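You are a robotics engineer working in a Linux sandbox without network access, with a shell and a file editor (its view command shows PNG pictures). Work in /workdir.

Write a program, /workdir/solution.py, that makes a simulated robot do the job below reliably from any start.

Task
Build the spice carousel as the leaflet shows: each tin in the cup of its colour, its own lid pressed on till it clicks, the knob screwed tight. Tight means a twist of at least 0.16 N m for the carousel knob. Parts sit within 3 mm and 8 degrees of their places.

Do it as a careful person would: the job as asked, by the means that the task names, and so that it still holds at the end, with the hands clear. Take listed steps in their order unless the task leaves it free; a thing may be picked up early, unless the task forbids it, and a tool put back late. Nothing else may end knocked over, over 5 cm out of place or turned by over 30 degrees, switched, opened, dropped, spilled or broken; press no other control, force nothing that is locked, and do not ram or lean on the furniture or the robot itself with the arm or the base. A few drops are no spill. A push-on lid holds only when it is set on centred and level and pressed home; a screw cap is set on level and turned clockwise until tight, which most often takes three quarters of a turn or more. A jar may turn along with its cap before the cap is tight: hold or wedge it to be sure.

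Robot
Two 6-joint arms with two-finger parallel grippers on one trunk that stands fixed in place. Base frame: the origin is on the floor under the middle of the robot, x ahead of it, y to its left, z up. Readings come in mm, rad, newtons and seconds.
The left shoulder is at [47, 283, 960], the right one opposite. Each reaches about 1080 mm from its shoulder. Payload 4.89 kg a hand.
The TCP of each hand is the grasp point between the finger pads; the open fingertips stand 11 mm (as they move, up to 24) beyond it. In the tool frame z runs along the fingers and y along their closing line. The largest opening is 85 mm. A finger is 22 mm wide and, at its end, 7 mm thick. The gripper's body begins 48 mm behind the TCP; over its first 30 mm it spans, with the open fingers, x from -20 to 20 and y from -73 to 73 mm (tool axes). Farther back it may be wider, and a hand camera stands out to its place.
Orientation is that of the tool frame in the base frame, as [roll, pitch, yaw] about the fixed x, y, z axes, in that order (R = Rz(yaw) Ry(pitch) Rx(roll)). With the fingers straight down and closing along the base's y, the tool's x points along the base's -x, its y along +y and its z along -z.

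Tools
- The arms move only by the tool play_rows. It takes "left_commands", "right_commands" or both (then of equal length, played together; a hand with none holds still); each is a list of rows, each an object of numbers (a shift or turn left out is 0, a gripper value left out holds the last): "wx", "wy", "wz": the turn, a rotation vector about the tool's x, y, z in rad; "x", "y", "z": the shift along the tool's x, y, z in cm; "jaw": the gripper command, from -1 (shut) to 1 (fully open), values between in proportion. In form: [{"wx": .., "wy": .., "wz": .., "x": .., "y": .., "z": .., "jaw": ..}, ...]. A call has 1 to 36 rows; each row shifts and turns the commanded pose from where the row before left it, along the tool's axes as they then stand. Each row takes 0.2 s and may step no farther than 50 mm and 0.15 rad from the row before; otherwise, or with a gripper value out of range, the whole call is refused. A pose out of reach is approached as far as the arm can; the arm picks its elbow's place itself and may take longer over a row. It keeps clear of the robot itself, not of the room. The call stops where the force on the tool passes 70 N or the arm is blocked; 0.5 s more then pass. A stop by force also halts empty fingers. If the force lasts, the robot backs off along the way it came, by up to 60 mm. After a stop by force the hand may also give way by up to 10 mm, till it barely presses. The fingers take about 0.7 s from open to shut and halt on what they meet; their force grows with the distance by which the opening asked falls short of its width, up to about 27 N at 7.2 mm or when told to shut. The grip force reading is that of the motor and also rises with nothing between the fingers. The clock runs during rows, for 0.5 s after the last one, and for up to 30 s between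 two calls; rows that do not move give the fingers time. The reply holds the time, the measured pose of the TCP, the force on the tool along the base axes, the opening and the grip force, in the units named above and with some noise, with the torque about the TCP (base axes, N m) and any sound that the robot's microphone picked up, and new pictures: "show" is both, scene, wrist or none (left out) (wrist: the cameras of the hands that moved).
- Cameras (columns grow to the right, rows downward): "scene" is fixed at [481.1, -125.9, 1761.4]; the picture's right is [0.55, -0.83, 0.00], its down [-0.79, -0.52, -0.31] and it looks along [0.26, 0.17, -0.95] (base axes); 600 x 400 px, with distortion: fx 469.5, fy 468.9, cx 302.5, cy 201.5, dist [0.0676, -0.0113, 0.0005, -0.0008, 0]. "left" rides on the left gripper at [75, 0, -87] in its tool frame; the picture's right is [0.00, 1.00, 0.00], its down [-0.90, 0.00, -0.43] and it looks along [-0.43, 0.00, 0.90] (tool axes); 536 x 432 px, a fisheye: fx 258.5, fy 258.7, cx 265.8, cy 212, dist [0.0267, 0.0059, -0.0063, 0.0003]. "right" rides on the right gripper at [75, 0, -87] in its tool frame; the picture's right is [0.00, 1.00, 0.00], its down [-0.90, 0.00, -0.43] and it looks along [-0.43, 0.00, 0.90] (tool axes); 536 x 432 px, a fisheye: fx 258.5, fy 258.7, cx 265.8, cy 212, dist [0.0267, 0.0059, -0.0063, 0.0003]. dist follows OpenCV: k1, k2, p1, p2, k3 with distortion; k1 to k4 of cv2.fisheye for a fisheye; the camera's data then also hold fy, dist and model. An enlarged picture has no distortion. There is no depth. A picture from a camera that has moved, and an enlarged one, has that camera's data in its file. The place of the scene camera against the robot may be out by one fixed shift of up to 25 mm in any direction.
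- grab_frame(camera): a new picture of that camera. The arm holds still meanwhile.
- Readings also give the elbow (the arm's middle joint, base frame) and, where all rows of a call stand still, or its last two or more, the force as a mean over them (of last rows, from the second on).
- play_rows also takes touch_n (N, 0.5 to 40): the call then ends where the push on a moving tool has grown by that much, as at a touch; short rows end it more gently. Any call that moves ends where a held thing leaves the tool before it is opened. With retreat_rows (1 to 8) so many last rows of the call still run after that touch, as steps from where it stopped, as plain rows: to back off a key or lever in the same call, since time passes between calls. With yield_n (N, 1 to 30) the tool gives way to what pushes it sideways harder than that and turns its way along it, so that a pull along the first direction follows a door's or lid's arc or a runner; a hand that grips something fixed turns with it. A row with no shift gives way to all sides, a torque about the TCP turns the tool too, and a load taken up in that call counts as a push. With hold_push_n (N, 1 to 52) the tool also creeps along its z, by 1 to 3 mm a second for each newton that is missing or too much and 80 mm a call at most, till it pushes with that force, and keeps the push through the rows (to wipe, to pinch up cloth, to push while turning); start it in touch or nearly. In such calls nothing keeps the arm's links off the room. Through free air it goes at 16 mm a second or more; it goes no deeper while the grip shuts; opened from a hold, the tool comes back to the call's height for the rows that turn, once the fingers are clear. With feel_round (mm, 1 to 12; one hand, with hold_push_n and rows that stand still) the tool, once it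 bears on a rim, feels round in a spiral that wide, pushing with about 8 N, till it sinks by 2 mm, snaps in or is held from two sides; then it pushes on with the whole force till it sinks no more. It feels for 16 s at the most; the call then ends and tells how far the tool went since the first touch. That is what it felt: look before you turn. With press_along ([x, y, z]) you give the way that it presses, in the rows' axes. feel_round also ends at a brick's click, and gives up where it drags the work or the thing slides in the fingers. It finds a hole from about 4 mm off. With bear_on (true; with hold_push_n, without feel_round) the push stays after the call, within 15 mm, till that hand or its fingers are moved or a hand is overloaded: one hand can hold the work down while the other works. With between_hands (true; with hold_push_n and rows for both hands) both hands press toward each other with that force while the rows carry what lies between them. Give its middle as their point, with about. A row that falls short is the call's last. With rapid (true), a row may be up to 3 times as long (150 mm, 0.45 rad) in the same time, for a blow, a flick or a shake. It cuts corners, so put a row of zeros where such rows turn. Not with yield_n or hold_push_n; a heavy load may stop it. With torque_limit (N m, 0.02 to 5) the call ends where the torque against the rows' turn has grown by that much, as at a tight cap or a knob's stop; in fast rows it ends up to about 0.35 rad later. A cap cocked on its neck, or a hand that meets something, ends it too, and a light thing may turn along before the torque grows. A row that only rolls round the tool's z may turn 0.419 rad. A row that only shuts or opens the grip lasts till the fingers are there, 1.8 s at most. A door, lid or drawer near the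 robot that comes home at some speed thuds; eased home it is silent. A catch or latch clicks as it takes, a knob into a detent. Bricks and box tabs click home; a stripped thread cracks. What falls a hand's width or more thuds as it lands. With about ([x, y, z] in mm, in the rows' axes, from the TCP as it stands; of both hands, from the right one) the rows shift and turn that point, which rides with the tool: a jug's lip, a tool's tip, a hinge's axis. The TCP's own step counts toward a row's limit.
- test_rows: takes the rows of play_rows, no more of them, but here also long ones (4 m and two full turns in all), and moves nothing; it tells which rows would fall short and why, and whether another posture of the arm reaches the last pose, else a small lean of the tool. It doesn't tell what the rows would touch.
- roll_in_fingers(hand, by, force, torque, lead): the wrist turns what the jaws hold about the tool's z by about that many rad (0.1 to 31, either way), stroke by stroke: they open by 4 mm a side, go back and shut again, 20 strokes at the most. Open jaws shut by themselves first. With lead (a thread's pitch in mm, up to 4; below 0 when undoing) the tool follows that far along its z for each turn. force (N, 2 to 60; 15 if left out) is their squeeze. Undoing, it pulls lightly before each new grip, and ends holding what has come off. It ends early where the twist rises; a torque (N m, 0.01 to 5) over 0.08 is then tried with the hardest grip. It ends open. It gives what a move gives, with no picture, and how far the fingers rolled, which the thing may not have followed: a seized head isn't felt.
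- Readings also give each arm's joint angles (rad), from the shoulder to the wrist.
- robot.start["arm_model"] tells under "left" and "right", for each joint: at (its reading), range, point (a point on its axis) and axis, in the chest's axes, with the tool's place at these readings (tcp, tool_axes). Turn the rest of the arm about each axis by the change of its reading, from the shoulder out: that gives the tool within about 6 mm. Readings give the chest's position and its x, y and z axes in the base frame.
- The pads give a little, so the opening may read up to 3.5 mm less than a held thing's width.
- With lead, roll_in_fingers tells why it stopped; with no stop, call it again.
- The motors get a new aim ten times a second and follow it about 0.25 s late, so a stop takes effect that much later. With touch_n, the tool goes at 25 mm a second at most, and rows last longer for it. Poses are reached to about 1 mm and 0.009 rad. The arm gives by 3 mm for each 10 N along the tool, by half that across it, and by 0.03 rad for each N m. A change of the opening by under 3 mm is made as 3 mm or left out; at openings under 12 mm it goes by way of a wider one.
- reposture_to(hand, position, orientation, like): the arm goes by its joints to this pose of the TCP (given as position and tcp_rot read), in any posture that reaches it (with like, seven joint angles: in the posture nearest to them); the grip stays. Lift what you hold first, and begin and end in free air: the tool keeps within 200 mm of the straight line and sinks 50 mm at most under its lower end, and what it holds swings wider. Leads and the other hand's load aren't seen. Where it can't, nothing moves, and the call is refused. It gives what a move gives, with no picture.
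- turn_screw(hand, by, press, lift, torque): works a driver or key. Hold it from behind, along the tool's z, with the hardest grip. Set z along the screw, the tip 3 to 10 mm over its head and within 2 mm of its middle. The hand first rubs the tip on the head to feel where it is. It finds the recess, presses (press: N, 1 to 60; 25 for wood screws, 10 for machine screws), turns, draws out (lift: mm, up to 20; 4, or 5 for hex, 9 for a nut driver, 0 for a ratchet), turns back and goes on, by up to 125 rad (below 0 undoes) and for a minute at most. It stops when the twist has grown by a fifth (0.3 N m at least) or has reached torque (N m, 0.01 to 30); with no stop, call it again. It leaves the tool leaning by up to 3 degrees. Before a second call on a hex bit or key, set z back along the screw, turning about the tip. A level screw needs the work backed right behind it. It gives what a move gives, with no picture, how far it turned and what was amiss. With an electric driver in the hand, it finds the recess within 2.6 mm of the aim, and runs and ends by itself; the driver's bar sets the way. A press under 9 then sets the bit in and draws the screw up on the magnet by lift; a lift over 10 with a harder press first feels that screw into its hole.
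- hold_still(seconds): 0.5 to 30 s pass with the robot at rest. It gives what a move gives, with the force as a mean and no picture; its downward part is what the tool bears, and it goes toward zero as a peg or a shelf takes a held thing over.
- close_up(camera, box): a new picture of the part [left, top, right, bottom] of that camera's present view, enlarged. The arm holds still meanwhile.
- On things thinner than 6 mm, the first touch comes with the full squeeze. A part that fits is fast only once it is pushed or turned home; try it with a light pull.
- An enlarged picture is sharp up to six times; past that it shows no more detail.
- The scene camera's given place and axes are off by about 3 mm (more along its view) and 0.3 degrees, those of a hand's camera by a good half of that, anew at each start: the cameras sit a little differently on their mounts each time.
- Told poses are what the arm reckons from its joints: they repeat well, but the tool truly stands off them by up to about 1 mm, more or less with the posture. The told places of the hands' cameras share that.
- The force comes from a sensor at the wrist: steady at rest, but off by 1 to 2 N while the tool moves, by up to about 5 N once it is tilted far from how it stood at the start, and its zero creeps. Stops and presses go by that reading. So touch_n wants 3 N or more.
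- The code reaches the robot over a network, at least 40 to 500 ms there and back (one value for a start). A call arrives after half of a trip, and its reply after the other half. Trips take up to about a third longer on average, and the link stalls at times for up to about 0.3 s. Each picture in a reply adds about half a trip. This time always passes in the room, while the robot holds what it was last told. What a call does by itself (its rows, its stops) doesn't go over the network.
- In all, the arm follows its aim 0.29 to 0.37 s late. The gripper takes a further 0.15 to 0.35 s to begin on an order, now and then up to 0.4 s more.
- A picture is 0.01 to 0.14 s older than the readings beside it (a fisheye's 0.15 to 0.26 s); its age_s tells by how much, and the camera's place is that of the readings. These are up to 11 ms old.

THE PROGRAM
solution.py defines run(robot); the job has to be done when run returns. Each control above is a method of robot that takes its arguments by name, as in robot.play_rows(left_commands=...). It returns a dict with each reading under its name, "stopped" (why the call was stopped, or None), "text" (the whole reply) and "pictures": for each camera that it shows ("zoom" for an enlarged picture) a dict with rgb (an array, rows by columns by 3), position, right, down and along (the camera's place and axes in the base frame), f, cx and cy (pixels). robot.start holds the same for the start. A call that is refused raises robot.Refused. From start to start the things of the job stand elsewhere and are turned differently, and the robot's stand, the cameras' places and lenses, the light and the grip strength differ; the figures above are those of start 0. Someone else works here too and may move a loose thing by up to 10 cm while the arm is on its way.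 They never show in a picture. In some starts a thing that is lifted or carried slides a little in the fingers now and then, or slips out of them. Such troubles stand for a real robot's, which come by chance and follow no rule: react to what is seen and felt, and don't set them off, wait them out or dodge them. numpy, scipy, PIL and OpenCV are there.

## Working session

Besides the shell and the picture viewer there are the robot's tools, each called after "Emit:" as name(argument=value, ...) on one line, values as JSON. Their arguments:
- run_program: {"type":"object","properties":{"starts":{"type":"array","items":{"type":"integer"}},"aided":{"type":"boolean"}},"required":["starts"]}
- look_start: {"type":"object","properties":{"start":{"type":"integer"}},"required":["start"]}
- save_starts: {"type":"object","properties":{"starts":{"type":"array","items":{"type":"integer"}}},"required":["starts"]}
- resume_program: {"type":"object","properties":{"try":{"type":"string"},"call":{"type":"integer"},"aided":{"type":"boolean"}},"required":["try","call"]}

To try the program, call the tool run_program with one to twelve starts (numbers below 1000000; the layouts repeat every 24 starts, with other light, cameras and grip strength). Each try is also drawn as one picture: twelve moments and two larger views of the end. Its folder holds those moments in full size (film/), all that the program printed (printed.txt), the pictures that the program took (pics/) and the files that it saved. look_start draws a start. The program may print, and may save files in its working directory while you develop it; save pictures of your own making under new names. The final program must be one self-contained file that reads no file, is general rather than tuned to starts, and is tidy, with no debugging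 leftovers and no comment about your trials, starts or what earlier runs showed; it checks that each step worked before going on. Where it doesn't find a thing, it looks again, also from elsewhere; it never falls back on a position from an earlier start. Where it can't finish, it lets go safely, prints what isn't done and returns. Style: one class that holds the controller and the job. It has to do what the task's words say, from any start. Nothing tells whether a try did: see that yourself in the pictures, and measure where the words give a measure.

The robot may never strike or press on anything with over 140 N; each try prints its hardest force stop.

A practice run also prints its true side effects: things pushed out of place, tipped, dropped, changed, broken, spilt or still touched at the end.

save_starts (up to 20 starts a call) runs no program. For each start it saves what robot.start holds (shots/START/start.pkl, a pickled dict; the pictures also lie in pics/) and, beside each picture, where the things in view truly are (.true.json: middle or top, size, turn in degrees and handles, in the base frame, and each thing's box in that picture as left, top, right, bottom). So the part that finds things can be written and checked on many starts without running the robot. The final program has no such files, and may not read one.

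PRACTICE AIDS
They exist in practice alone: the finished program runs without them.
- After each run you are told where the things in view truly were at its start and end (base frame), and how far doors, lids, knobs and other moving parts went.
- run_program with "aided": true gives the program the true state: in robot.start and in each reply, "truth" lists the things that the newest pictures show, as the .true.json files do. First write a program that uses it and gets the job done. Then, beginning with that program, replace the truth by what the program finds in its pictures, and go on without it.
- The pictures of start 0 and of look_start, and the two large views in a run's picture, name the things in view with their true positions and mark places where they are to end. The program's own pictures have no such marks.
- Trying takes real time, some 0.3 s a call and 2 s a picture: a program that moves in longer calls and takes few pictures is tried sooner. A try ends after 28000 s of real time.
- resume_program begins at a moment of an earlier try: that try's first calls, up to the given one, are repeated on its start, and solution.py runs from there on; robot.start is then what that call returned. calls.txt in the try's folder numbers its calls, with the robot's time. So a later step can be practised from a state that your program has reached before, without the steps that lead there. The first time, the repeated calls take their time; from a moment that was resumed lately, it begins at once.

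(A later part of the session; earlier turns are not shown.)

```bash
cd /workdir; grep -v 'plan.*None' runs/025_start102/log.txt | grep -A48 'survey' | sed -n '2,48p' | cut -c1-200; echo ....;  grep -v 'plan.*None' runs/025_start102/log.txt | grep -A45 'fallen.*green tin' | cut -c1-200 | tail -50
```

```text
  plan green tin ('left', [891, 180, 783, -130, -45], [743, -28, 774, 0, 45], 9.6) 0.1
  plan green tin ('left', [891, 180, 783, -130, -45], [747, -16, 774, -40, 45], 9.0) 0.1
  plan green tin ('right', [762, -28, 770, -40, -40], [754, -25, 764, -20, 50], 7.9) 0.1
  plan green tin ('left', [893, 201, 783, -60, 45], [747, -40, 774, -140, -45], 9.1) 0.1
  plan green tin ('left', [761, -29, 771, -140, 30], [756, -35, 762, -130, -60], 9.6) 0.1
  plan green tin ('left', [891, 180, 783, -130, -45], [869, 362, 774, 0, 45], 11.7) 0.1
  #27 69.2 play l n=1  p=[912.1, 360.8, 934.0] F=[-0.3, 0.4, -0.4] T=[-0.07, -0.05, -0.04] gap=67.7  | 
  #28 74.5 play l n=22  p=[890.0, 180.6, 829.5] F=[0.7, -0.5, -0.7] T=[0.12, 0.01, 0.02] gap=67.7  | 
  fit 29 green tin d=[-0.5 -1.7  0.1] rot=[0. 0. 0.] sc=1.15 n=157 mid=[898.5 188.3 763.9] true=[899.0, 189.0, 764.0] tilt=0
  #30 76.3 play l n=2  p=[890.6, 178.6, 829.5] F=[0.2, -0.5, -0.6] T=[0.09, -0.06, -0.01] gap=67.7  | 
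  #31 79.4 play l n=11 {'touch_n': 7.0} p=[890.1, 178.5, 782.3] F=[0.0, -0.8, -0.7] T=[0.13, -0.05, 0.0] gap=67.7  | 
  #32 81.7 play l n=1  p=[890.1, 178.5, 782.6] F=[1.0, -0.5, -0.4] T=[0.1, 0.04, 0.05] gap=42.8  | 
  #33 84.2 play l n=8  p=[890.3, 178.6, 852.0] F=[0.4, -0.5, -1.8] T=[0.15, -0.07, 0.0] gap=42.8  | 
  #34 91.3 play l n=31  p=[747.2, -15.3, 843.4] F=[-0.7, 0.2, 0.3] T=[0.06, -0.06, 0.04] gap=42.8  | 
  fit 35 green tin (held) d=[-0.3  0.7 -0.8] rot=[ 0.  0. -0.] sc=1.05 n=165 mid=[761.3 -26.7 829.9] true=[761.0, -27.0, 830.0] tilt=90
  fit 35 green tin (held) d=[  0.4  -0.3 -11. ] rot=[7.7 9.1 0. ] sc=0.90 n=122 mid=[762.4 -28.1 824.6] true=[761.0, -27.0, 830.0] tilt=90
  #36 93.3 play l n=2  p=[747.4, -16.4, 843.3] F=[-0.8, 0.2, 0.1] T=[0.04, -0.1, 0.05] gap=42.8  | 
  #37 97.3 play l n=15 {'touch_n': 7.0} p=[747.7, -16.6, 779.2] F=[-0.6, 0.1, 0.4] T=[0.08, -0.04, 0.04] gap=42.8  | 
  #38 99.6 play l n=6 {'touch_n': 5.0} p=[747.7, -16.2, 775.3] F=[-0.5, -0.3, 2.1] T=[0.12, -0.05, 0.04] gap=42.8 stopped in row 6 (left hand): TOUCH | 
  #39 101.1 play l n=1  p=[747.7, -16.2, 775.3] F=[-0.7, -0.2, 1.0] T=[0.11, -0.06, 0.05] gap=59.6  | 
  #40 102.8 play l n=4  p=[747.9, -16.0, 830.8] F=[-0.2, -0.2, 0.6] T=[0.08, -0.03, 0.02] gap=59.6  | 
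  fit 41 green tin d=[-1.6  2.1  0.3] rot=[0.  0.  0.3] sc=1.06 n=263 mid=[760.1 -25.6 762. ] true=[762.0, -28.0, 762.0] tilt=90
  plan green tin ('right', [760, -26, 771, -40, -40], [751, -24, 764, -10, 50], 7.8) 0.1
  #42 104.9 play r n=1  p=[470.0, -399.1, 1029.5] F=[-0.2, 0.9, -0.3] T=[-0.13, 0.0, 0.01] gap=67.2  | 
  #43 109.9 play l n=20  p=[469.4, 399.0, 1057.2] F=[-0.2, 0.1, -0.1] T=[-0.02, -0.04, -0.01] gap=59.6  | 
  #44 114.7 play r n=19  p=[759.1, -24.3, 858.1] F=[0.6, 2.1, -1.0] T=[-0.23, 0.16, 0.25] gap=67.2  | 
  fit 45 green tin d=[ 0.8 -1.3 -0.3] rot=[ 0. -0.  0.] sc=0.61 n=218 mid=[760.9 -26.9 761.4] true=[762.0, -28.0, 762.0] tilt=90
!! MISHAP RuntimeError: the green tin is not where it was seen
== ck mishap45 call 45
  #46 116.4 play r n=1  p=[759.2, -24.4, 858.1] F=[0.4, 2.0, -0.8] T=[-0.24, 0.12, 0.23] gap=67.2  | 
  plan yellow tin ('right', [804, -151, 796, 90, -45], [787, -166, 776, 0, 42], 8.2) 0.1
  plan yellow tin ('right', [804, -151, 796, 90, -45], [794, -147, 776, -40, 42], 8.8) 0.1
  plan yellow tin ('right', [804, -151, 796, 90, -45], [794, -185, 776, 40, 42], 7.5) 0.1
  plan yellow tin ('right', [804, -151, 796, 90, -45], [907, 86, 776, 0, 42], 10.7) 0.1
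  plan yellow tin ('left', [806, -151, 796, 80, -45], [914, 105, 776, -40, 42], 17.7) 0.1
  plan yellow tin ('right', [804, -151, 796, 90, -45], [914, 67, 776, 40, 42], 10.0) 0.1
  plan yellow tin ('left', [806, -151, 796, 80, -45], [859, 362, 776, 0, 42], 14.6) 0.1
  plan yellow tin ('left', [806, -151, 796, 80, -45], [805, 410, 776, 0, 42], 15.2) 0.1
  plan yellow tin ('left', [806, -151, 796, 80, -45], [812, 391, 776, 40, 42], 13.7) 0.1
  plan yellow tin ('right', [792, -159, 796, -20, 45], [842, 37, 776, -140, -42], 11.4) 0.1
  plan yellow tin ('right', [804, -151, 796, 90, -45], [770, -119, 776, 40, 42], 7.4) 0.1
  plan yellow tin ('right', [804, -151, 796, 90, -45], [967, 44, 776, 0, 42], 10.5) 0.1
  plan yellow tin ('left', [792, -165, 796, 10, 45], [974, 63, 776, 140, -42], 16.3) 0.1
!! MISHAP RuntimeError: there is no way to take the yellow tin
== ck mishap46 call 46
  #47 120.3 play r n=1  p=[759.3, -25.6, 859.4] F=[0.2, 1.8, -0.3] T=[-0.23, 0.04, 0.2] gap=67.2  | 
  plan green lid ('right', [779, 55, 764, 50, 45], [918, 86, 772, 180, -45], 22.1) 0.1
....
  fallen 176 green tin sc=0.66 cpu=39 places=7/7 mid=[763. -27. 762.] lean=91 true=[762.0, -28.0, 762.0] tilt=90
  #177 518.9 play r n=19  p=[471.4, -400.6, 1030.9] F=[1.2, 1.2, 0.3] T=[-0.16, 0.21, 0.02] gap=85.2  | 
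  #178 523.5 play l n=19  p=[794.4, 91.7, 861.0] F=[-0.4, 0.2, 1.1] T=[0.01, -0.07, 0.0] gap=85.2  | 
  #180 527.2 play l n=12  p=[760.7, 80.6, 861.5] F=[-0.4, 0.6, 0.2] T=[-0.06, -0.07, -0.04] gap=85.2  | 
  #182 531.3 play l n=14  p=[761.3, 44.7, 877.6] F=[0.4, 0.4, -0.1] T=[-0.06, 0.05, -0.04] gap=85.2  | 
  #184 535.5 play l n=14  p=[794.0, 32.0, 862.0] F=[0.3, 0.3, -0.1] T=[-0.05, 0.07, -0.05] gap=85.2  | 
  fallen 185 green lid sc=1.01 cpu=4 places=1/7 mid=[786.  62. 746.] lean=0 true=[785.0, 62.0, 746.0] tilt=0
  survey 185 table=739.8 cpu=100 missing=['knob'] green lid:1.01/1/0v0 yellow tin:0.83/1/0v0 green tin:0.71/1/90v90
  #186 544.9 play l n=20  p=[470.1, 399.3, 1058.0] F=[-0.3, 0.6, -0.3] T=[-0.07, -0.02, -0.04] gap=85.2  | 
  #187 549.4 play r n=18  p=[800.6, -100.0, 1068.9] F=[0.8, 0.1, 0.0] T=[0.02, 0.15, 0.02] gap=85.2  | 
  #189 552.2 play r n=7  p=[700.9, -224.8, 1070.3] F=[0.8, 1.8, 0.0] T=[-0.24, 0.18, 0.01] gap=85.2  | 
  #191 554.9 play r n=7  p=[801.1, -349.9, 1069.8] F=[0.4, 1.1, 0.6] T=[-0.14, 0.12, -0.03] gap=85.2  | 
  #193 559.3 play r n=15  p=[470.8, -400.6, 1029.7] F=[0.7, 0.9, 0.1] T=[-0.1, 0.16, 0.03] gap=85.2  | 
  #194 563.7 play l n=18  p=[699.2, 24.7, 1068.6] F=[-0.5, 0.5, 0.0] T=[-0.08, -0.06, -0.03] gap=85.2  | 
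  #196 566.6 play l n=7  p=[800.5, 149.9, 1069.7] F=[-0.2, -0.1, 0.2] T=[0.03, -0.06, -0.03] gap=85.2  | 
  #198 569.4 play l n=7  p=[699.8, 274.8, 1070.3] F=[-0.2, 0.3, 0.4] T=[-0.04, 0.0, -0.03] gap=85.2  | 
  #200 572.1 play l n=7  p=[799.9, 399.3, 1070.2] F=[-0.6, 0.5, 0.1] T=[-0.08, -0.09, -0.06] gap=85.2  | 
  #202 574.8 play l n=7  p=[699.9, 524.0, 1069.5] F=[0.0, 0.3, -0.1] T=[-0.02, -0.02, -0.04] gap=85.2  | 
  survey 203 table=739.8 cpu=5 missing=[] 
  plan green tin ('right', [770, -34, 770, -38, -35], [753, -25, 773, -20, 55], 8.6) 0.1
  plan green tin ('right', [770, -34, 770, -38, -35], [753, -25, 773, -20, 55], 8.6) 0.1
  #204 582.0 play r n=1  p=[470.6, -401.0, 1029.7] F=[0.2, 0.8, 0.1] T=[-0.11, 0.07, 0.01] gap=67.2  | 
  #205 585.3 play l n=12  p=[469.3, 400.1, 1057.9] F=[0.0, 0.4, 0.6] T=[-0.06, -0.01, -0.02] gap=85.2  | 
  #206 590.0 play r n=19  p=[770.8, -34.0, 852.0] F=[0.5, 1.4, -0.7] T=[-0.18, 0.14, 0.18] gap=67.2  | 
  fit 207 green tin d=[-0.8  0.3 -0.2] rot=[-0.   0.  -1.7] sc=0.56 n=216 mid=[761.8 -28.2 761.1] true=[762.0, -28.0, 762.0] tilt=90
  #208 591.7 play r n=2  p=[770.5, -34.2, 830.1] F=[0.0, 2.1, -0.4] T=[-0.29, 0.05, 0.18] gap=67.2  | 
  #209 595.2 play r n=13 {'touch_n': 7.0} p=[771.1, -33.9, 769.8] F=[0.7, 1.6, 0.0] T=[-0.24, 0.12, 0.2] gap=67.2  | 
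  #210 597.5 play r n=1  p=[771.2, -33.9, 770.0] F=[0.9, 1.6, -0.1] T=[-0.23, 0.13, 0.2] gap=42.8  | 
  #211 600.5 play r n=10  p=[770.6, -33.7, 851.9] F=[0.9, 2.2, -1.3] T=[-0.27, 0.18, 0.25] gap=42.8  | 
  #212 604.6 play r n=16  p=[753.5, -24.8, 843.9] F=[0.8, -0.7, 1.5] T=[0.21, 0.34, 0.06] gap=42.8  | 
  fit 213 green tin (held) d=[ 0.4 -0.4  0.7] rot=[0. 0. 0.] sc=0.65 n=140 mid=[762.1 -28.2 834.5] true=[761.0, -27.0, 832.0] tilt=180
  fit 213 green tin (held) d=[ 3.8 -1.4  1. ] rot=[-1.2 -3.2  0. ] sc=0.61 n=146 mid=[764.1 -28.7 834.8] true=[761.0, -27.0, 832.0] tilt=180
  #214 606.4 play r n=2  p=[753.6, -24.8, 843.9] F=[0.7, -0.5, 1.6] T=[0.2, 0.34, 0.04] gap=42.8  | 
  #215 610.3 play r n=15 {'touch_n': 7.0} p=[753.5, -24.9, 777.4] F=[0.4, -0.5, 1.5] T=[0.2, 0.29, 0.02] gap=42.8  | 
  #216 612.1 play r n=6 {'touch_n': 5.0} p=[753.5, -25.0, 776.0] F=[0.7, -0.3, 2.3] T=[0.2, 0.34, 0.02] gap=42.8 stopped in row 5 (right hand): TOUCH | 
  #217 613.8 play r n=1  p=[753.4, -25.0, 776.0] F=[0.7, -0.5, 1.3] T=[0.17, 0.25, 0.0] gap=59.6  | 
  #218 615.5 play r n=4  p=[753.4, -24.8, 834.5] F=[-0.4, -0.4, 0.8] T=[0.15, 0.1, 0.05] gap=59.6  | 
  fit 219 green tin d=[ 1.4 -0.1  0.4] rot=[0. 0. 0.] sc=0.50 n=246 mid=[763.4 -28.6 764.2] true=[760.0, -27.0, 764.0] tilt=180
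!! MISHAP RuntimeError: the green tin is not where it was seen
== ck mishap219 call 219
  #220 617.0 play r n=1  p=[753.4, -25.0, 834.7] F=[-0.4, -0.7, 0.9] T=[0.17, 0.12, 0.06] gap=59.6  | 
  plan yellow tin ('right', [804, -163, 794, 20, 0], [816, -166, 794, 20, 0], 0.0) 0.1
  #221 618.6 play r n=1  p=[753.4, -24.9, 834.8] F=[-0.5, -0.5, 1.2] T=[0.18, 0.14, 0.05] gap=71.6  | 
  #222 623.2 play r n=19  p=[803.9, -162.1, 825.2] F=[-0.1, 1.3, 0.0] T=[-0.19, 0.05, 0.03] gap=71.6  | 
  fit 223 yellow tin d=[ 0.5 -0.1  0.9] rot=[0. 0. 0.] sc=1.02 n=164 mid=[ 804.1 -162.7  766.5] true=[803.0, -163.0, 766.0] tilt=0
  #224 625.0 play r n=2  p=[804.0, -163.1, 825.5] F=[0.0, 1.1, 0.1] T=[-0.17, 0.06, 0.03] gap=71.6  | 
```

```bash
cd /workdir; cat build.sh; wc -l src/*.py; ls runs | tail -20
```

```text
#!/bin/sh
cd /workdir; if [ -n "$1" ]; then cat src/[a-f]_*.py dev/hook.py "$@" > solution.py; else cat src/*.py > solution.py; fi; python3 -m py_compile solution.py
   93 src/a_head.py
  382 src/b_core.py
  382 src/c_find.py
  260 src/d_plan.py
  151 src/e_handle.py
  228 src/f_job.py
    4 src/z_run.py
 1500 total
022_start57
022_start58
022_start59
023_start72
023_start73
023_start74
023_start75
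023_start76
023_start77
023_start78
023_start81
024_start100
024_start101
024_start96
024_start97
024_start98
024_start99
025_start102
025_start103
025_start104
```

```bash
cd /workdir; cat src/a_head.py src/b_core.py
```

```text
"""Builds the spice carousel in the leaflet's order, guided by the hand cameras and the force readings.

Lengths are in mm and angles in degrees. A hand pose is [x, y, z, yaw, tilt]: the jaws always close level,
yaw is the heading away from the hand's camera, and a positive tilt swings the fingers towards that heading.
A part's origin is the middle of its underside and its z axis is the axis that it is turned about.
"""
from collections import Counter
from contextlib import suppress
from itertools import product
from operator import attrgetter
from types import SimpleNamespace

import cv2
import numpy as np
from scipy.spatial.transform import Rotation

UP = np.array([0.0, 0.0, 1.0])
SIDE = {"left": 1, "right": -1}

# The arm: stretched length, sideways offset of the wrist, last link and tool.
ARM_LENGTH, WRIST_OFFSET, WRIST_LINK, TOOL_LENGTH = 817.0, 134.0, 100.0, 242.0
# How far the fingertips stand beyond the TCP, by opening.
TIP_BY_GAP = ([0, 25, 35, 45, 60, 72, 85.3], [24.3, 23.9, 23.0, 21.7, 18.9, 15.6, 11.0])
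# Edges of an open finger pad in the tool frame, with y counted from the pad's face.
PAD_EDGES = [((-11, 0.25, -24), (-11, 0.25, 6)), ((-7, 0.25, 11), (7, 0.25, 11)), ((9.8, 1, 9.3), (9.8, 6, 9.3)),
             ((11, 6.95, -24), (11, 6.95, 6)), ((11, 1.8, -24), (11, 1.8, 6)), ((11, 2.5, -26.6), (11, 6.2, -26.6)),
             ((-11, 0.7, -26.6), (-11, 3.2, -26.6))]

# Half sections (radius, height) of the turned shapes.
PROFILES = {
    "foot": [(0, 0), (55.8, 0), (56, 12), (50, 18), (6, 18), (6, 137), (4, 138.5), (4, 150), (3, 152), (0, 152)],
    "washer": [(6.9, 0), (15.6, 0), (15.75, 9), (7.3, 9)],
    "spacer": [(6.6, 0), (10, 0), (9.9, 50), (7.4, 50), (6.7, 48.7)],
    "open tin": [(0, 0), (20.8, 0), (21.5, 10), (21.5, 36.3), (20.4, 39), (20.3, 46.5), (18.9, 48), (0, 48)],
    "closed tin": [(0, 0), (20.6, 0), (21.5, 10), (21.5, 39.5), (23.4, 39.6), (23.5, 51.7), (0, 51.7)],
    "lid": [(0, 10), (21, 10), (21, 0), (23.3, 0), (23.5, 12.7), (0, 12.7)],
    "deck": [(6.8, 0), (68.8, 0), (68.9, 6.3), (13, 6.1), (13, 29.7), (7.1, 30)],
    "cup": [(0, 5.8), (25.1, 6.1), (25.3, 20.5), (23.7, 20.5), (22.5, 6.4), (0, 6.4)],
    "knob": [(0, 0), (11, 0), (7.9, 40), (15.9, 46), (15.9, 60), (12, 64), (0, 64)],
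}
CUP_CIRCLE, CUP_FLOOR, CUP_RIM = 42.0, 6.0, 20.5

# Each deck's cups, counter-clockwise from above; cups of the same index stand opposite each other.
DECKS = {"herb deck": ("purple", "green", "teal"), "spice deck": ("red", "orange", "yellow")}
HUES = {"red": -6, "orange": 22, "yellow": 49, "green": 122, "teal": 194, "purple": 257}
OPEN_TINS = ("green", "orange", "red")
# The kind and the colour of each part.
KIT = {"foot": ("foot", "grey"), "washer": ("washer", "yellow"), "spacer": ("spacer", "grey"), "knob": ("knob", "black"),
       **{name: ("deck", None) for name in DECKS},
       **{f"{colour} tin": ("open tin" if colour in OPEN_TINS else "closed tin", colour) for colour in HUES},
       **{f"{colour} lid": ("lid", colour) for colour in OPEN_TINS}}
# Heights over the table at which the parts on the post come to rest.
LEVELS = {"foot": 0.0, "washer": 18.0, "herb deck": 27.0, "spacer": 57.0, "spice deck": 107.0, "knob": 137.0}
POST_TOP, LID_SEAT = 152.0, 39.0
# The knob's thread: how high the knob rests on it before it is turned, its pitch, and the twist to be given (N m).
THREAD_LENGTH, THREAD_PITCH, KNOB_TWIST = 9.5, 1.5, 0.26
ATTEMPTS = 5

# For a standing part: its width between the pads, the height of the fingertips over its underside,
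# and how much of that depth of grip may be given up to a tilt.
GRIPS = {"foot": (12.0, 110.0, 8.0), "washer": (31.5, 0.5, 0.7), "deck": (26.0, 21.0, 0.8), "spacer": (20.0, 35.0, 5.0),
         "open tin": (43.0, 20.0, 5.0), "closed tin": (47.0, 33.0, 5.0), "lid": (47.0, 1.0, 1.5), "knob": (32.0, 42.0, 4.0)}
# For a lying part: where along its axis it is taken.
LYING_GRIPS = {"knob": 53.0, "spacer": 38.0, "open tin": 29.0, "closed tin": 45.0, "lid": 6.0, "washer": 4.5,
               "deck": 22.0, "foot": 40.0}
TILTS = (0, 8, -8, 16, -16, 24, -24, 30, -30, 35, -35, 40, -40, 45, -45)
OPEN_BY, RELEASE_BY = 24.0, 16.0
YAWS = np.arange(-220.0, 221.0, 10.0)
# The tallest loose part, the room that is kept over things, and the height allowed for furniture beside the table.
LOOSE_HEIGHT, HEADROOM, FURNITURE_HEIGHT = 52.0, 18.0, 178.0
# The size of the wrist's housings, and how far they keep from the place where the other hand waits.
HOUSING_RADIUS, PARKING_RADIUS = 65.0, 190.0

# The places in front of the robot that are searched, and how far the table's tint and shade may vary (log units).
MAP_PITCH = 3.0
WORKSPACE = np.stack(np.meshgrid(np.arange(480, 1160, MAP_PITCH), np.arange(-520, 700, MAP_PITCH)), -1)
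TABLE_TINT_RANGE, TABLE_SHADE_RANGE = 0.085, 0.75
# The hands look down from these places across the workspace, in turn from near and from far: (x, tilt, x looked at).
STATIONS = (-100, -225, -350, 25, 150, 275, 400, 525)
VANTAGES = ((700, 0, 750), (800, 12, 880))

# The radii at which each kind shows on the map of the table.
BLOB_RADII = {"foot": (45, 70), "deck": (55, 90), "washer": (10, 26), "spacer": (7, 22), "knob": (11, 28),
              "lid": (12, 38), "open tin": (12, 38), "closed tin": (12, 38)}
# Scores are given as shares of what a clear view of each kind yields; speckled and black parts show their edges badly.
CLEAR_SCORES = dict.fromkeys(PROFILES, 0.85) | {"foot": 0.55, "knob": 0.65, "spacer": 0.8}
SURE_SCORE, FOUND_SCORE, FAINT_SCORE = 0.82, 0.62, 0.45
SCORE = attrgetter("score")
# How far the axis of a lying part is from the vertical.
LYING_TILTS = {"knob": 84.0, "spacer": 90.0, "open tin": 90.0, "closed tin": 87.0}

EDGE_SLOPE = 2.5
RAY_STEPS = np.geomspace(0.5, 220, 80)


class CarouselBuilder:
    """The controller of both arms and the job that they do."""

    def __init__(self, robot):
        self.robot = robot
        self.state = dict(robot.start)
        # Until it is measured, the table is taken to be as high as the start pose allows.
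        self.table = self.state["right_position"][2] - 200
        self.heard = ""
        self.mishaps = (RuntimeError, ValueError, LookupError, robot.Refused)
        self.kit = {name: SimpleNamespace(name=name, kind=kind, colour=colour, pos=None, rot=np.eye(3), seated=False,
                                          steady=False)
                    for name, (kind, colour) in KIT.items()}
        self.parts = {}
        self.seen = set()
        self.white = np.ones(3)
        self.clutter = np.zeros((0, 5))
        self.ground = None
        self.sections = {kind: self.section_mask(profile) for kind, profile in PROFILES.items()}
        self.hands = {}
        for name, side in SIDE.items():
            position, axes = self.measured(name)
            picture = robot.start["pictures"][name]
            self.hands[name] = SimpleNamespace(
                name=name, side=side, lens=picture, held=None, grip=None, gap=85.0, way_back=None, calibration=0.0,
                base=np.add(self.state["chest position"], robot.start["arm_model"][name]["point"][0]),
                aim=(position, axes), aim_trust=1, pose=np.r_[position, 0.0, 0.0],
                home=np.array([470.0, side * 400.0, position[2], 0.0, 0.0]),
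                camera_at=axes.T @ (picture["position"] - position),
                camera_axes=np.array([picture[key] for key in ("right", "down", "along")]) @ axes,
                camera_shift=np.zeros(3), camera_turn=np.eye(3))
        self.active = self.hands["left"]

    # ---- geometry of the robot ----

    @staticmethod
    def turn(axis, degrees):
        return Rotation.from_rotvec(np.asarray(axis, float) * np.radians(degrees)).as_matrix()

    @staticmethod
    def frame(pose):
        """The tool's axes, as columns, at one hand pose or an array of them."""
        yaw, tilt = np.radians(pose[..., 3]), np.radians(pose[..., 4:5])
        ahead = np.stack([np.cos(yaw), np.sin(yaw), 0 * yaw], -1)
        across = np.stack([-np.sin(yaw), np.cos(yaw), 0 * yaw], -1)
        return np.stack([-np.cos(tilt) * ahead - np.sin(tilt) * UP, across, np.sin(tilt) * ahead - np.cos(tilt) * UP], -1)

    def posture(self, hand, poses):
        """For each pose: the reach that the arm has to spare, and the middles of its wrist housings."""
        axes = self.frame(poses)
        wrist = poses[:, :3] - TOOL_LENGTH * axes[:, :, 2]
        out = wrist - hand.base
        heading = np.arctan2(out[:, 1], out[:, 0])
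        heading += hand.side * np.arcsin(np.minimum(WRIST_OFFSET / np.hypot(out[:, 0], out[:, 1]), 1))
        ahead = np.c_[np.cos(heading), np.sin(heading), 0 * heading]
        across = np.cross(UP, ahead)
        link = np.cross(axes[:, :, 2], across)
        link /= np.linalg.norm(link, axis=1, keepdims=True)
        knuckle = wrist - WRIST_LINK * link
        spare = ARM_LENGTH - np.hypot(((knuckle - hand.base) * ahead).sum(1), knuckle[:, 2] - hand.base[2])
        roll = np.degrees(np.arctan2((link * axes[:, :, 1]).sum(1), -(link * axes[:, :, 0]).sum(1)))
        wound = np.maximum(abs(roll), abs(poses[:, 3] - np.degrees(heading))) > 166
        housings = np.stack([wrist, knuckle, knuckle + hand.side * 130 * across], 1)
        return np.where(wound, -1000.0, spare), housings

    @staticmethod
    def tip(gap):
        return float(np.interp(gap, *TIP_BY_GAP))

    def hand_boxes(self, gap):
        """Boxes (low corner, high corner) in the tool frame that cover the hand; the camera's come last."""
        half, tip = gap / 2, self.tip(gap)
        finger = [((-11, half, tip - 37.5), (11, half + 7.5, tip)),
                  ((-9, half + 7, tip - 45), (9, half + 13.5, tip - 6)),
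                  ((-15, half + 1, tip - 56), (15, half + 32, tip - 39)),
                  ((-15, half + 12, -92), (15, 62 + 0.15 * gap, tip - 54)),
                  ((-20, max(0.55 * half, 11), -62), (20, half + 12, tip - 50))]
        mirrored = [((low[0], -high[1], low[2]), (high[0], -low[1], high[2])) for low, high in finger]
        body = [((-20, -28, -62), (20, 28, -48)), ((-20, -42, -100), (20, 42, -62)), ((-38, -38, -200), (38, 38, -97)),
                ((-55, -17, -122), (-31, 17, -81)), ((38, -6, -126), (70, 6, -102)),
                ((62, -16, -112), (86, 16, -82)), ((72, -16, -118), (98, 16, -97))]
        return np.array(finger + mirrored + body, float)

    def hand_points(self, gap):
        """Points on the hand's skin, in the tool frame."""
        points = []
        for low, high in self.hand_boxes(gap):
            counts = 2 * np.ceil((high - low) / np.interp(high[2], [-95, 0], [42, 16])).astype(int) + 1
            grid = np.stack(np.meshgrid(*map(np.linspace, low, high, counts)), -1).reshape(-1, 3)
            points.append(grid[((grid == low) | (grid == high)).any(1)])
        return np.concatenate(points)

    # ---- commands ----

    def call(self, control, **arguments):
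        reply = getattr(self.robot, control)(**arguments)
        self.state.update(reply)
        self.heard += " ".join(line for line in reply["text"].splitlines() if line.startswith("heard"))
        return reply

    def measured(self, name):
        return (np.array(self.state[name + "_position"], float),
                Rotation.from_euler("xyz", self.state[name + "_tcp_rot"]).as_matrix())

    def reading(self, hand, what):
        return np.array(self.state[f"{hand.name}_{what}"], float)

    def resync(self, hand):
        """Takes the measured pose as the commanded one, after a call that chose its own end."""
        position, axes = hand.aim = self.measured(hand.name)
        hand.aim_trust = 0
        yaw = np.degrees(np.arctan2(-axes[0, 1], axes[1, 1]))
        joints = np.degrees(self.reading(hand, "joint angles"))
        yaw += 360 * np.round((hand.side * (joints[6] - joints[0]) - yaw) / 360)
        hand.pose = np.r_[position, yaw, np.degrees(np.arctan2(-axes[2, 0], -axes[2, 2]))]

    def glide(self, hand, *waypoints, step=35.0, free=True, **options):
        """Moves straight through the waypoints. Returns why it was stopped, or None."""
        poses, last, way = [], hand.pose, np.zeros(5)
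        for goal in waypoints:
            change = goal - last
            size = max(np.linalg.norm(change[:3]) / step, np.hypot(*change[3:]) / 7.5)
            if size < 0.002:
                continue
            if poses and way @ change < 0.6 * np.linalg.norm(way) * np.linalg.norm(change):
                poses.append(last)
            poses += list(np.linspace(last, goal, int(np.ceil(size)) + 1)[1:])
            last, way = goal, change
        poses.append(last)
        position, axes = hand.aim
        rows = []
        for pose in poses:
            shift = axes.T @ (pose[:3] - position) / 10
            twist = Rotation.from_matrix(axes.T @ self.frame(pose)).as_rotvec()
            rows.append(dict(zip(("x", "y", "z", "wx", "wy", "wz"), map(float, np.round(np.r_[shift, twist], 6)))))
            position, axes = pose[:3], self.frame(pose)
        for first in range(0, len(rows), 36):
            reply = self.call("play_rows", **{hand.name + "_commands": rows[first:first + 36]}, **options)
            hand.pose = poses[min(first + 35, len(poses) - 1)].copy()
            if reply["stopped"] or "out of reach" in reply["text"]:
                self.resync(hand)
                return reply["stopped"] or "out of reach"
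        hand.aim = (position, axes)
        if free:
            # The joints stick a little, so each reading only nudges the estimate of the commanded pose.
            true_position, true_axes = self.measured(hand.name)
            gain = 1.0 if np.linalg.norm(true_position - position) > 2.5 else max(1 / (hand.aim_trust + 1), 0.3)
            hand.aim_trust += 1
            twist = Rotation.from_matrix(axes.T @ true_axes).as_rotvec()
            hand.aim = (position + gain * (true_position - position), axes @ Rotation.from_rotvec(gain * twist).as_matrix())
        return None

    def jaws(self, hand, gap):
        """Drives the jaws towards an opening and returns the one that they reach."""
        self.call("play_rows", **{hand.name + "_commands": [{"jaw": float(np.clip(gap / 42.5 - 1, -1, 1))}]})
        hand.gap = float(self.reading(hand, "finger_gap"))
        return hand.gap

    # ---- pictures ----

    def snap(self, hand, point, radius):
        """An enlarged picture of the ball of that radius round a point, from the hand's camera."""
        position, axes = self.measured(hand.name)
        lens = hand.lens
        ray = hand.camera_axes @ (axes.T @ (point - position) - hand.camera_at)
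        off_axis = np.hypot(*ray[:2]) + 1e-9
        middle = np.array([lens["cx"], lens["cy"]]) + lens["f"] * np.arctan2(off_axis, ray[2]) * ray[:2] / off_axis
        size = np.array(lens["rgb"].shape[1::-1])
        half = np.clip(lens["f"] * np.arctan(radius / np.linalg.norm(ray)), 36, size[1] / 2)
        middle = np.clip(middle, half, size - half)
        box = [int(round(edge)) for edge in np.r_[middle - half, middle + half]]
        picture = self.robot.close_up(camera=hand.name, box=box)["pictures"]["zoom"]
        looks = np.array([picture[key] for key in ("right", "down", "along")])
        return SimpleNamespace(
            rgb=picture["rgb"], f=picture["f"], centre=np.array([picture["cx"], picture["cy"]]), slopes={},
            origin=picture["position"] + axes @ hand.camera_shift, axes=looks @ axes @ hand.camera_turn.T @ axes.T,
            tool=(position, axes), boxes=self.hand_boxes(hand.gap)[:-3])

    @staticmethod
    def project(view, points):
        rays = (points - view.origin) @ view.axes.T
        return view.centre + view.f * rays[..., :2] / np.maximum(rays[..., 2:], 1e-3)

    @staticmethod
    def sample(image, pixels):
        pixels = pixels.astype(np.float32)
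        return cv2.remap(image, pixels[..., 0], pixels[..., 1], cv2.INTER_LINEAR)

    @staticmethod
    def edge_field(image, blur):
        """The colour structure tensor of an image as (energy, cos 2a, sin 2a); a is the direction across the edge."""
        smooth = cv2.GaussianBlur(np.sqrt(image.astype(np.float32) + 12) * 22, (0, 0), blur)
        dx, dy = (cv2.Sobel(smooth, -1, *order) * (blur / 8) for order in ((1, 0), (0, 1)))
        return np.stack([(dx * dx + dy * dy).sum(2), (dx * dx - dy * dy).sum(2), 2 * (dx * dy).sum(2)], -1)

    def across(self, view, blur, pixels, normals):
        """At pixels (n x m) along n normals: the slope across the edge, and how well an edge there agrees (-1 to 1)."""
        if blur not in view.slopes:
            view.slopes[blur] = self.edge_field(view.rgb, blur)
        field = self.sample(view.slopes[blur], pixels)
        nx, ny = normals[:, :1], normals[:, 1:]
        lean = field[..., 1] * (nx * nx - ny * ny) + field[..., 2] * 2 * nx * ny
        return np.sqrt(np.maximum(field[..., 0] + lean, 0) / 2), lean / (field[..., 0] + EDGE_SLOPE ** 2)

    def normals(self, view, points, tangents):
        pixels = self.project(view, points)
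        along = self.project(view, points + 0.1 * tangents) - pixels
        return pixels, along[:, ::-1] * [-1, 1] / (np.linalg.norm(along, axis=1, keepdims=True) + 1e-9)

    def nearest_edges(self, view, pixels, normals, reach):
        """How far along each normal the likeliest edge within reach lies, and its weight."""
        steps = np.arange(-np.ceil(reach) - 0.5, np.ceil(reach) + 0.6, 0.5)
        slope, _ = self.across(view, 1.0, pixels[:, None] + normals[:, None] * steps[:, None], normals)
        inner = slope[:, 1:-1]
        merit = ((inner >= slope[:, :-2]) & (inner > slope[:, 2:])) * inner * np.exp(-(steps[1:-1] / reach) ** 2)
        best, each = merit.argmax(1) + 1, np.arange(len(pixels))
        before, peak, after = (slope[each, best + k] for k in (-1, 0, 1))
        offset = steps[best] + 0.25 * (before - after) / np.minimum(before - 2 * peak + after, -1e-6)
        weight = (merit.max(1) > 0) * peak ** 2 / (peak ** 2 + 9 * EDGE_SLOPE ** 2) / (1 + (2.5 * offset / reach) ** 2)
        return np.where(weight > 0, offset, 0), weight

    # ---- fitting shapes to pictures ----

    @staticmethod
    def section_mask(profile):
        """How deep inside a turned shape each point of its half section lies, at five points to the mm."""
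        mask = np.zeros((800, 400), np.uint8)
        cv2.fillPoly(mask, [np.round((np.array(profile) + [0, 1]) * 5).astype(np.int32)], 1)
        axis = mask[:, 0].copy()
        mask = cv2.erode(mask, np.ones((3, 3), np.uint8))
        mask[:, 0] = axis
        return cv2.distanceTransform(mask, cv2.DIST_L2, 5) / 5

    def depth_in(self, kind, points):
        rows = np.clip(points[..., 2] * 5 + 5.5, 0, 799).astype(int)
        columns = np.minimum(np.hypot(points[..., 0], points[..., 1]) * 5 + 0.5, 399).astype(int)
        return self.sections[kind][rows, columns]

    @staticmethod
    def cup_offset(index):
        angle = np.radians(120 * index)
        return CUP_CIRCLE * np.array([np.cos(angle), np.sin(angle), 0])

    def solids(self, part):
        """The turned shapes that a part consists of, each with its offset."""
        cups = [("cup", self.cup_offset(index)) for index in range(3)] if part.kind == "deck" else []
        return [(part.kind, np.zeros(3))] + cups

    def hidden(self, view, points, blockers):
        """Which points are outside the picture or behind the hand or one of the blockers."""
        pixels = self.project(view, points)
        hidden = ((pixels < 4) | (pixels > np.array(view.rgb.shape[1::-1]) - 5)).any(1)
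        rays = view.origin - points
        position, axes = view.tool
        start, way = ((points - position) @ axes)[:, None], (rays @ axes)[:, None] + 1e-9
        low, high = (view.boxes[:, 0] - 0.7 - start) / way, (view.boxes[:, 1] + 0.7 - start) / way
        hidden |= (np.maximum(np.minimum(low, high).max(2), 0) < np.maximum(low, high).min(2)).any(1)
        rays /= np.linalg.norm(rays, axis=1, keepdims=True)
        for part in blockers:
            for kind, offset in self.solids(part):
                size = np.max(PROFILES[kind], 0)
                start, way = (points - part.pos) @ part.rot - offset, rays @ part.rot
                miss = np.linalg.norm(np.cross(start - UP * size[1] / 2, way), axis=1)
                near = np.flatnonzero(~hidden & (miss < np.hypot(size[0], size[1] / 2) + 1))
                hidden[near] = self.depth_in(kind, start[near, None] + way[near, None] * RAY_STEPS[:, None]).any(1)
        return hidden

    def contour(self, view, part, blockers, spacing):
        """Points and tangents, in the part's frame, of those of its edges and outlines that the view shows."""
        points, tangents = [], []
        for kind, offset in self.solids(part):
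            eye = (view.origin - part.pos) @ part.rot - offset
            profile = PROFILES[kind]
            for (r0, z0), (r1, z1) in zip(profile, profile[1:] + profile[:1]):
                if r0 == 0:
                    continue
                angles = np.linspace(0, 2 * np.pi, int(np.clip(2 * np.pi * r0 / spacing, 16, 150)), endpoint=False)
                points.append(offset + np.c_[r0 * np.cos(angles), r0 * np.sin(angles), z0 + 0 * angles])
                tangents.append(np.c_[-np.sin(angles), np.cos(angles), 0 * angles])
                grazing = (r0 + (r1 - r0) / (z1 - z0) * (eye[2] - z0)) / (np.hypot(*eye[:2]) + 1e-9) if z1 - z0 > 4 else 1
                if abs(grazing) < 0.95:
                    for angle in np.arctan2(eye[1], eye[0]) + np.array([-1, 1]) * np.arccos(grazing):
                        ends = np.array([[r * np.cos(angle), r * np.sin(angle), z] for r, z in ((r0, z0), (r1, z1))])
                        line = np.linspace(*ends, int((z1 - z0) / spacing / 1.5) + 3)[1:-1]
                        points.append(offset + line)
                        tangents.append(np.tile((ends[1] - ends[0]) / np.linalg.norm(ends[1] - ends[0]), (len(line), 1)))
        points, tangents = np.concatenate(points), np.concatenate(tangents)
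        seen = ~self.hidden(view, points @ part.rot.T + part.pos, [part] + blockers)
        return points[seen], tangents[seen]

    @staticmethod
    def moved(part, twist, pivot):
        """A copy of the part, shifted by twist[:3] and turned about the pivot by the rotation vector twist[3:]."""
        turn = Rotation.from_rotvec(twist[3:]).as_matrix()
        return SimpleNamespace(**{**vars(part), "pos": pivot + turn @ (part.pos - pivot) + twist[:3], "rot": turn @ part.rot})

    def align(self, views, edges, body, freedoms, pivot, reaches):
        """Fits the pose of a body to the pictures' edges; edges(view, body) gives the points and tangents in its frame.

        Each row of freedoms is a twist that the body may make, scaled to the size that is to be expected.
        """
        amounts = np.zeros(len(freedoms))
        for index, reach in enumerate(reaches):
            now = self.moved(body, amounts @ freedoms, pivot)
            if index % 3 == 0:
                outlines = [(view, *edges(view, now)) for view in views]
            stiffness, pull = np.eye(len(amounts)), -amounts
            for view, local, directions in outlines:
                if len(local) < 12:
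                    continue
                pixel = np.linalg.norm(pivot - view.origin) / view.f
                points = local @ now.rot.T + now.pos
                pixels, normals = self.normals(view, points, directions @ now.rot.T)
                offset, weight = self.nearest_edges(view, pixels, normals, max(reach / pixel, 1.5))
                weight *= (pixel / 0.6) ** 2 * 200 / len(points)
                nudged = points + 0.01 * (freedoms[:, None, :3] + np.cross(freedoms[:, None, 3:], points - pivot))
                effects = ((self.project(view, nudged) - pixels) * normals).sum(2) * 100
                stiffness += (effects * weight) @ effects.T
                pull += effects @ (weight * offset)
            amounts += np.linalg.solve(stiffness, pull)
        return self.moved(body, amounts @ freedoms, pivot)

    def sweep(self, view, local, directions, body, shifts, blur):
        """How well the edges of a body agree with the picture, blurred by that length, at each of the shifts."""
        if len(local) < 12:
            return np.full(len(shifts), -1.0)
        points = local @ body.rot.T + body.pos
        blur = max(1.0, round(blur * view.f / np.linalg.norm(points.mean(0) - view.origin)))
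        _, normals = self.normals(view, points, directions @ body.rot.T)
        return self.across(view, blur, self.project(view, points[:, None] + shifts), normals)[1].mean(0)

    def fit(self, view, part, freedoms, search, blockers=(), turns=(np.zeros(3),), pivot=None):
        """Finds a part near its supposed pose; returns a copy of it with the fitted pose and a score.

        It is first sought as far as search along the first two freedoms, at each of the trial turns.
        """
        blockers = list(blockers)
        pivot = self.middle(part) if pivot is None else pivot
        pixel = np.linalg.norm(pivot - view.origin) / view.f
        pitch = max(search / 14, 0.7, pixel)
        ways = freedoms[:2, :3] / np.linalg.norm(freedoms[:2, :3], axis=1, keepdims=True)
        ticks = np.arange(-np.ceil(search / pitch), np.ceil(search / pitch) + 1) * pitch
        shifts = np.stack(np.meshgrid(ticks, ticks), -1).reshape(-1, 2) @ ways
        best = (-np.inf, part)
        for turn in turns:
            trial = self.moved(part, np.r_[0, 0, 0, turn], pivot)
            scores = self.sweep(view, *self.contour(view, trial, blockers, 5.0), trial, shifts, 0.6 * pitch)
            if scores.max() > best[0]:
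                best = (scores.max(), self.moved(trial, np.r_[shifts[scores.argmax()], 0, 0, 0], pivot))
        found = self.align([view], lambda _, body: self.contour(view, body, blockers, 2.0), best[1], freedoms, pivot,
                           np.array([1.6, 1.3, 1.0, 0.8, 0.6, 0.5, 0.4]) * max(1.0, pitch / 1.2))
        local, directions = self.contour(view, found, blockers, 2.0)
        score = self.sweep(view, local, directions, found, np.zeros((1, 3)), 0.25)[0]
        found.score = score / CLEAR_SCORES[part.kind]
        found.edge_count = len(local)
        return found

    @staticmethod
    def middle(part):
        return part.pos + part.rot[:, 2] * np.max(PROFILES[part.kind], 0)[1] / 2

    def calibrate(self, hand):
        """Corrects the pose of the hand's camera from where it sees the open finger pads."""
        hand.camera_shift, hand.camera_turn = np.zeros(3), np.eye(3)
        position, axes = self.measured(hand.name)
        view = self.snap(hand, position - 6 * axes[:, 2], 70)
        ends = (np.array(PAD_EDGES) + [0, self.reading(hand, "finger_gap") / 2, 0])
        ends = np.concatenate([ends, ends * [1, -1, 1]])
        local = np.linspace(ends[:, 0], ends[:, 1], 14).reshape(-1, 3)
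        directions = np.tile(ends[:, 1] - ends[:, 0], (14, 1))
        directions /= np.linalg.norm(directions, axis=1, keepdims=True)
        pads = SimpleNamespace(pos=position, rot=axes)
        ticks = np.arange(-7.2, 7.3, 0.6)
        shifts = np.stack(np.meshgrid(ticks, ticks, ticks), -1).reshape(-1, 3)
        pads.pos = position + shifts[self.sweep(view, local, directions, pads, shifts, 0.0).argmax()]
        pads = self.align([view], lambda *_: (local, directions), pads, np.diag([3, 3, 3, 0.006, 0.006, 0.006]),
                          position, [0.9, 0.8, 0.6, 0.6, 0.5, 0.5])
        hand.camera_turn = pads.rot.T @ axes
        hand.camera_shift = pads.rot.T @ (view.origin - pads.pos) - axes.T @ (view.origin - position)
        hand.calibration = self.sweep(view, local, directions, pads, np.zeros((1, 3)), 0.0)[0]
```

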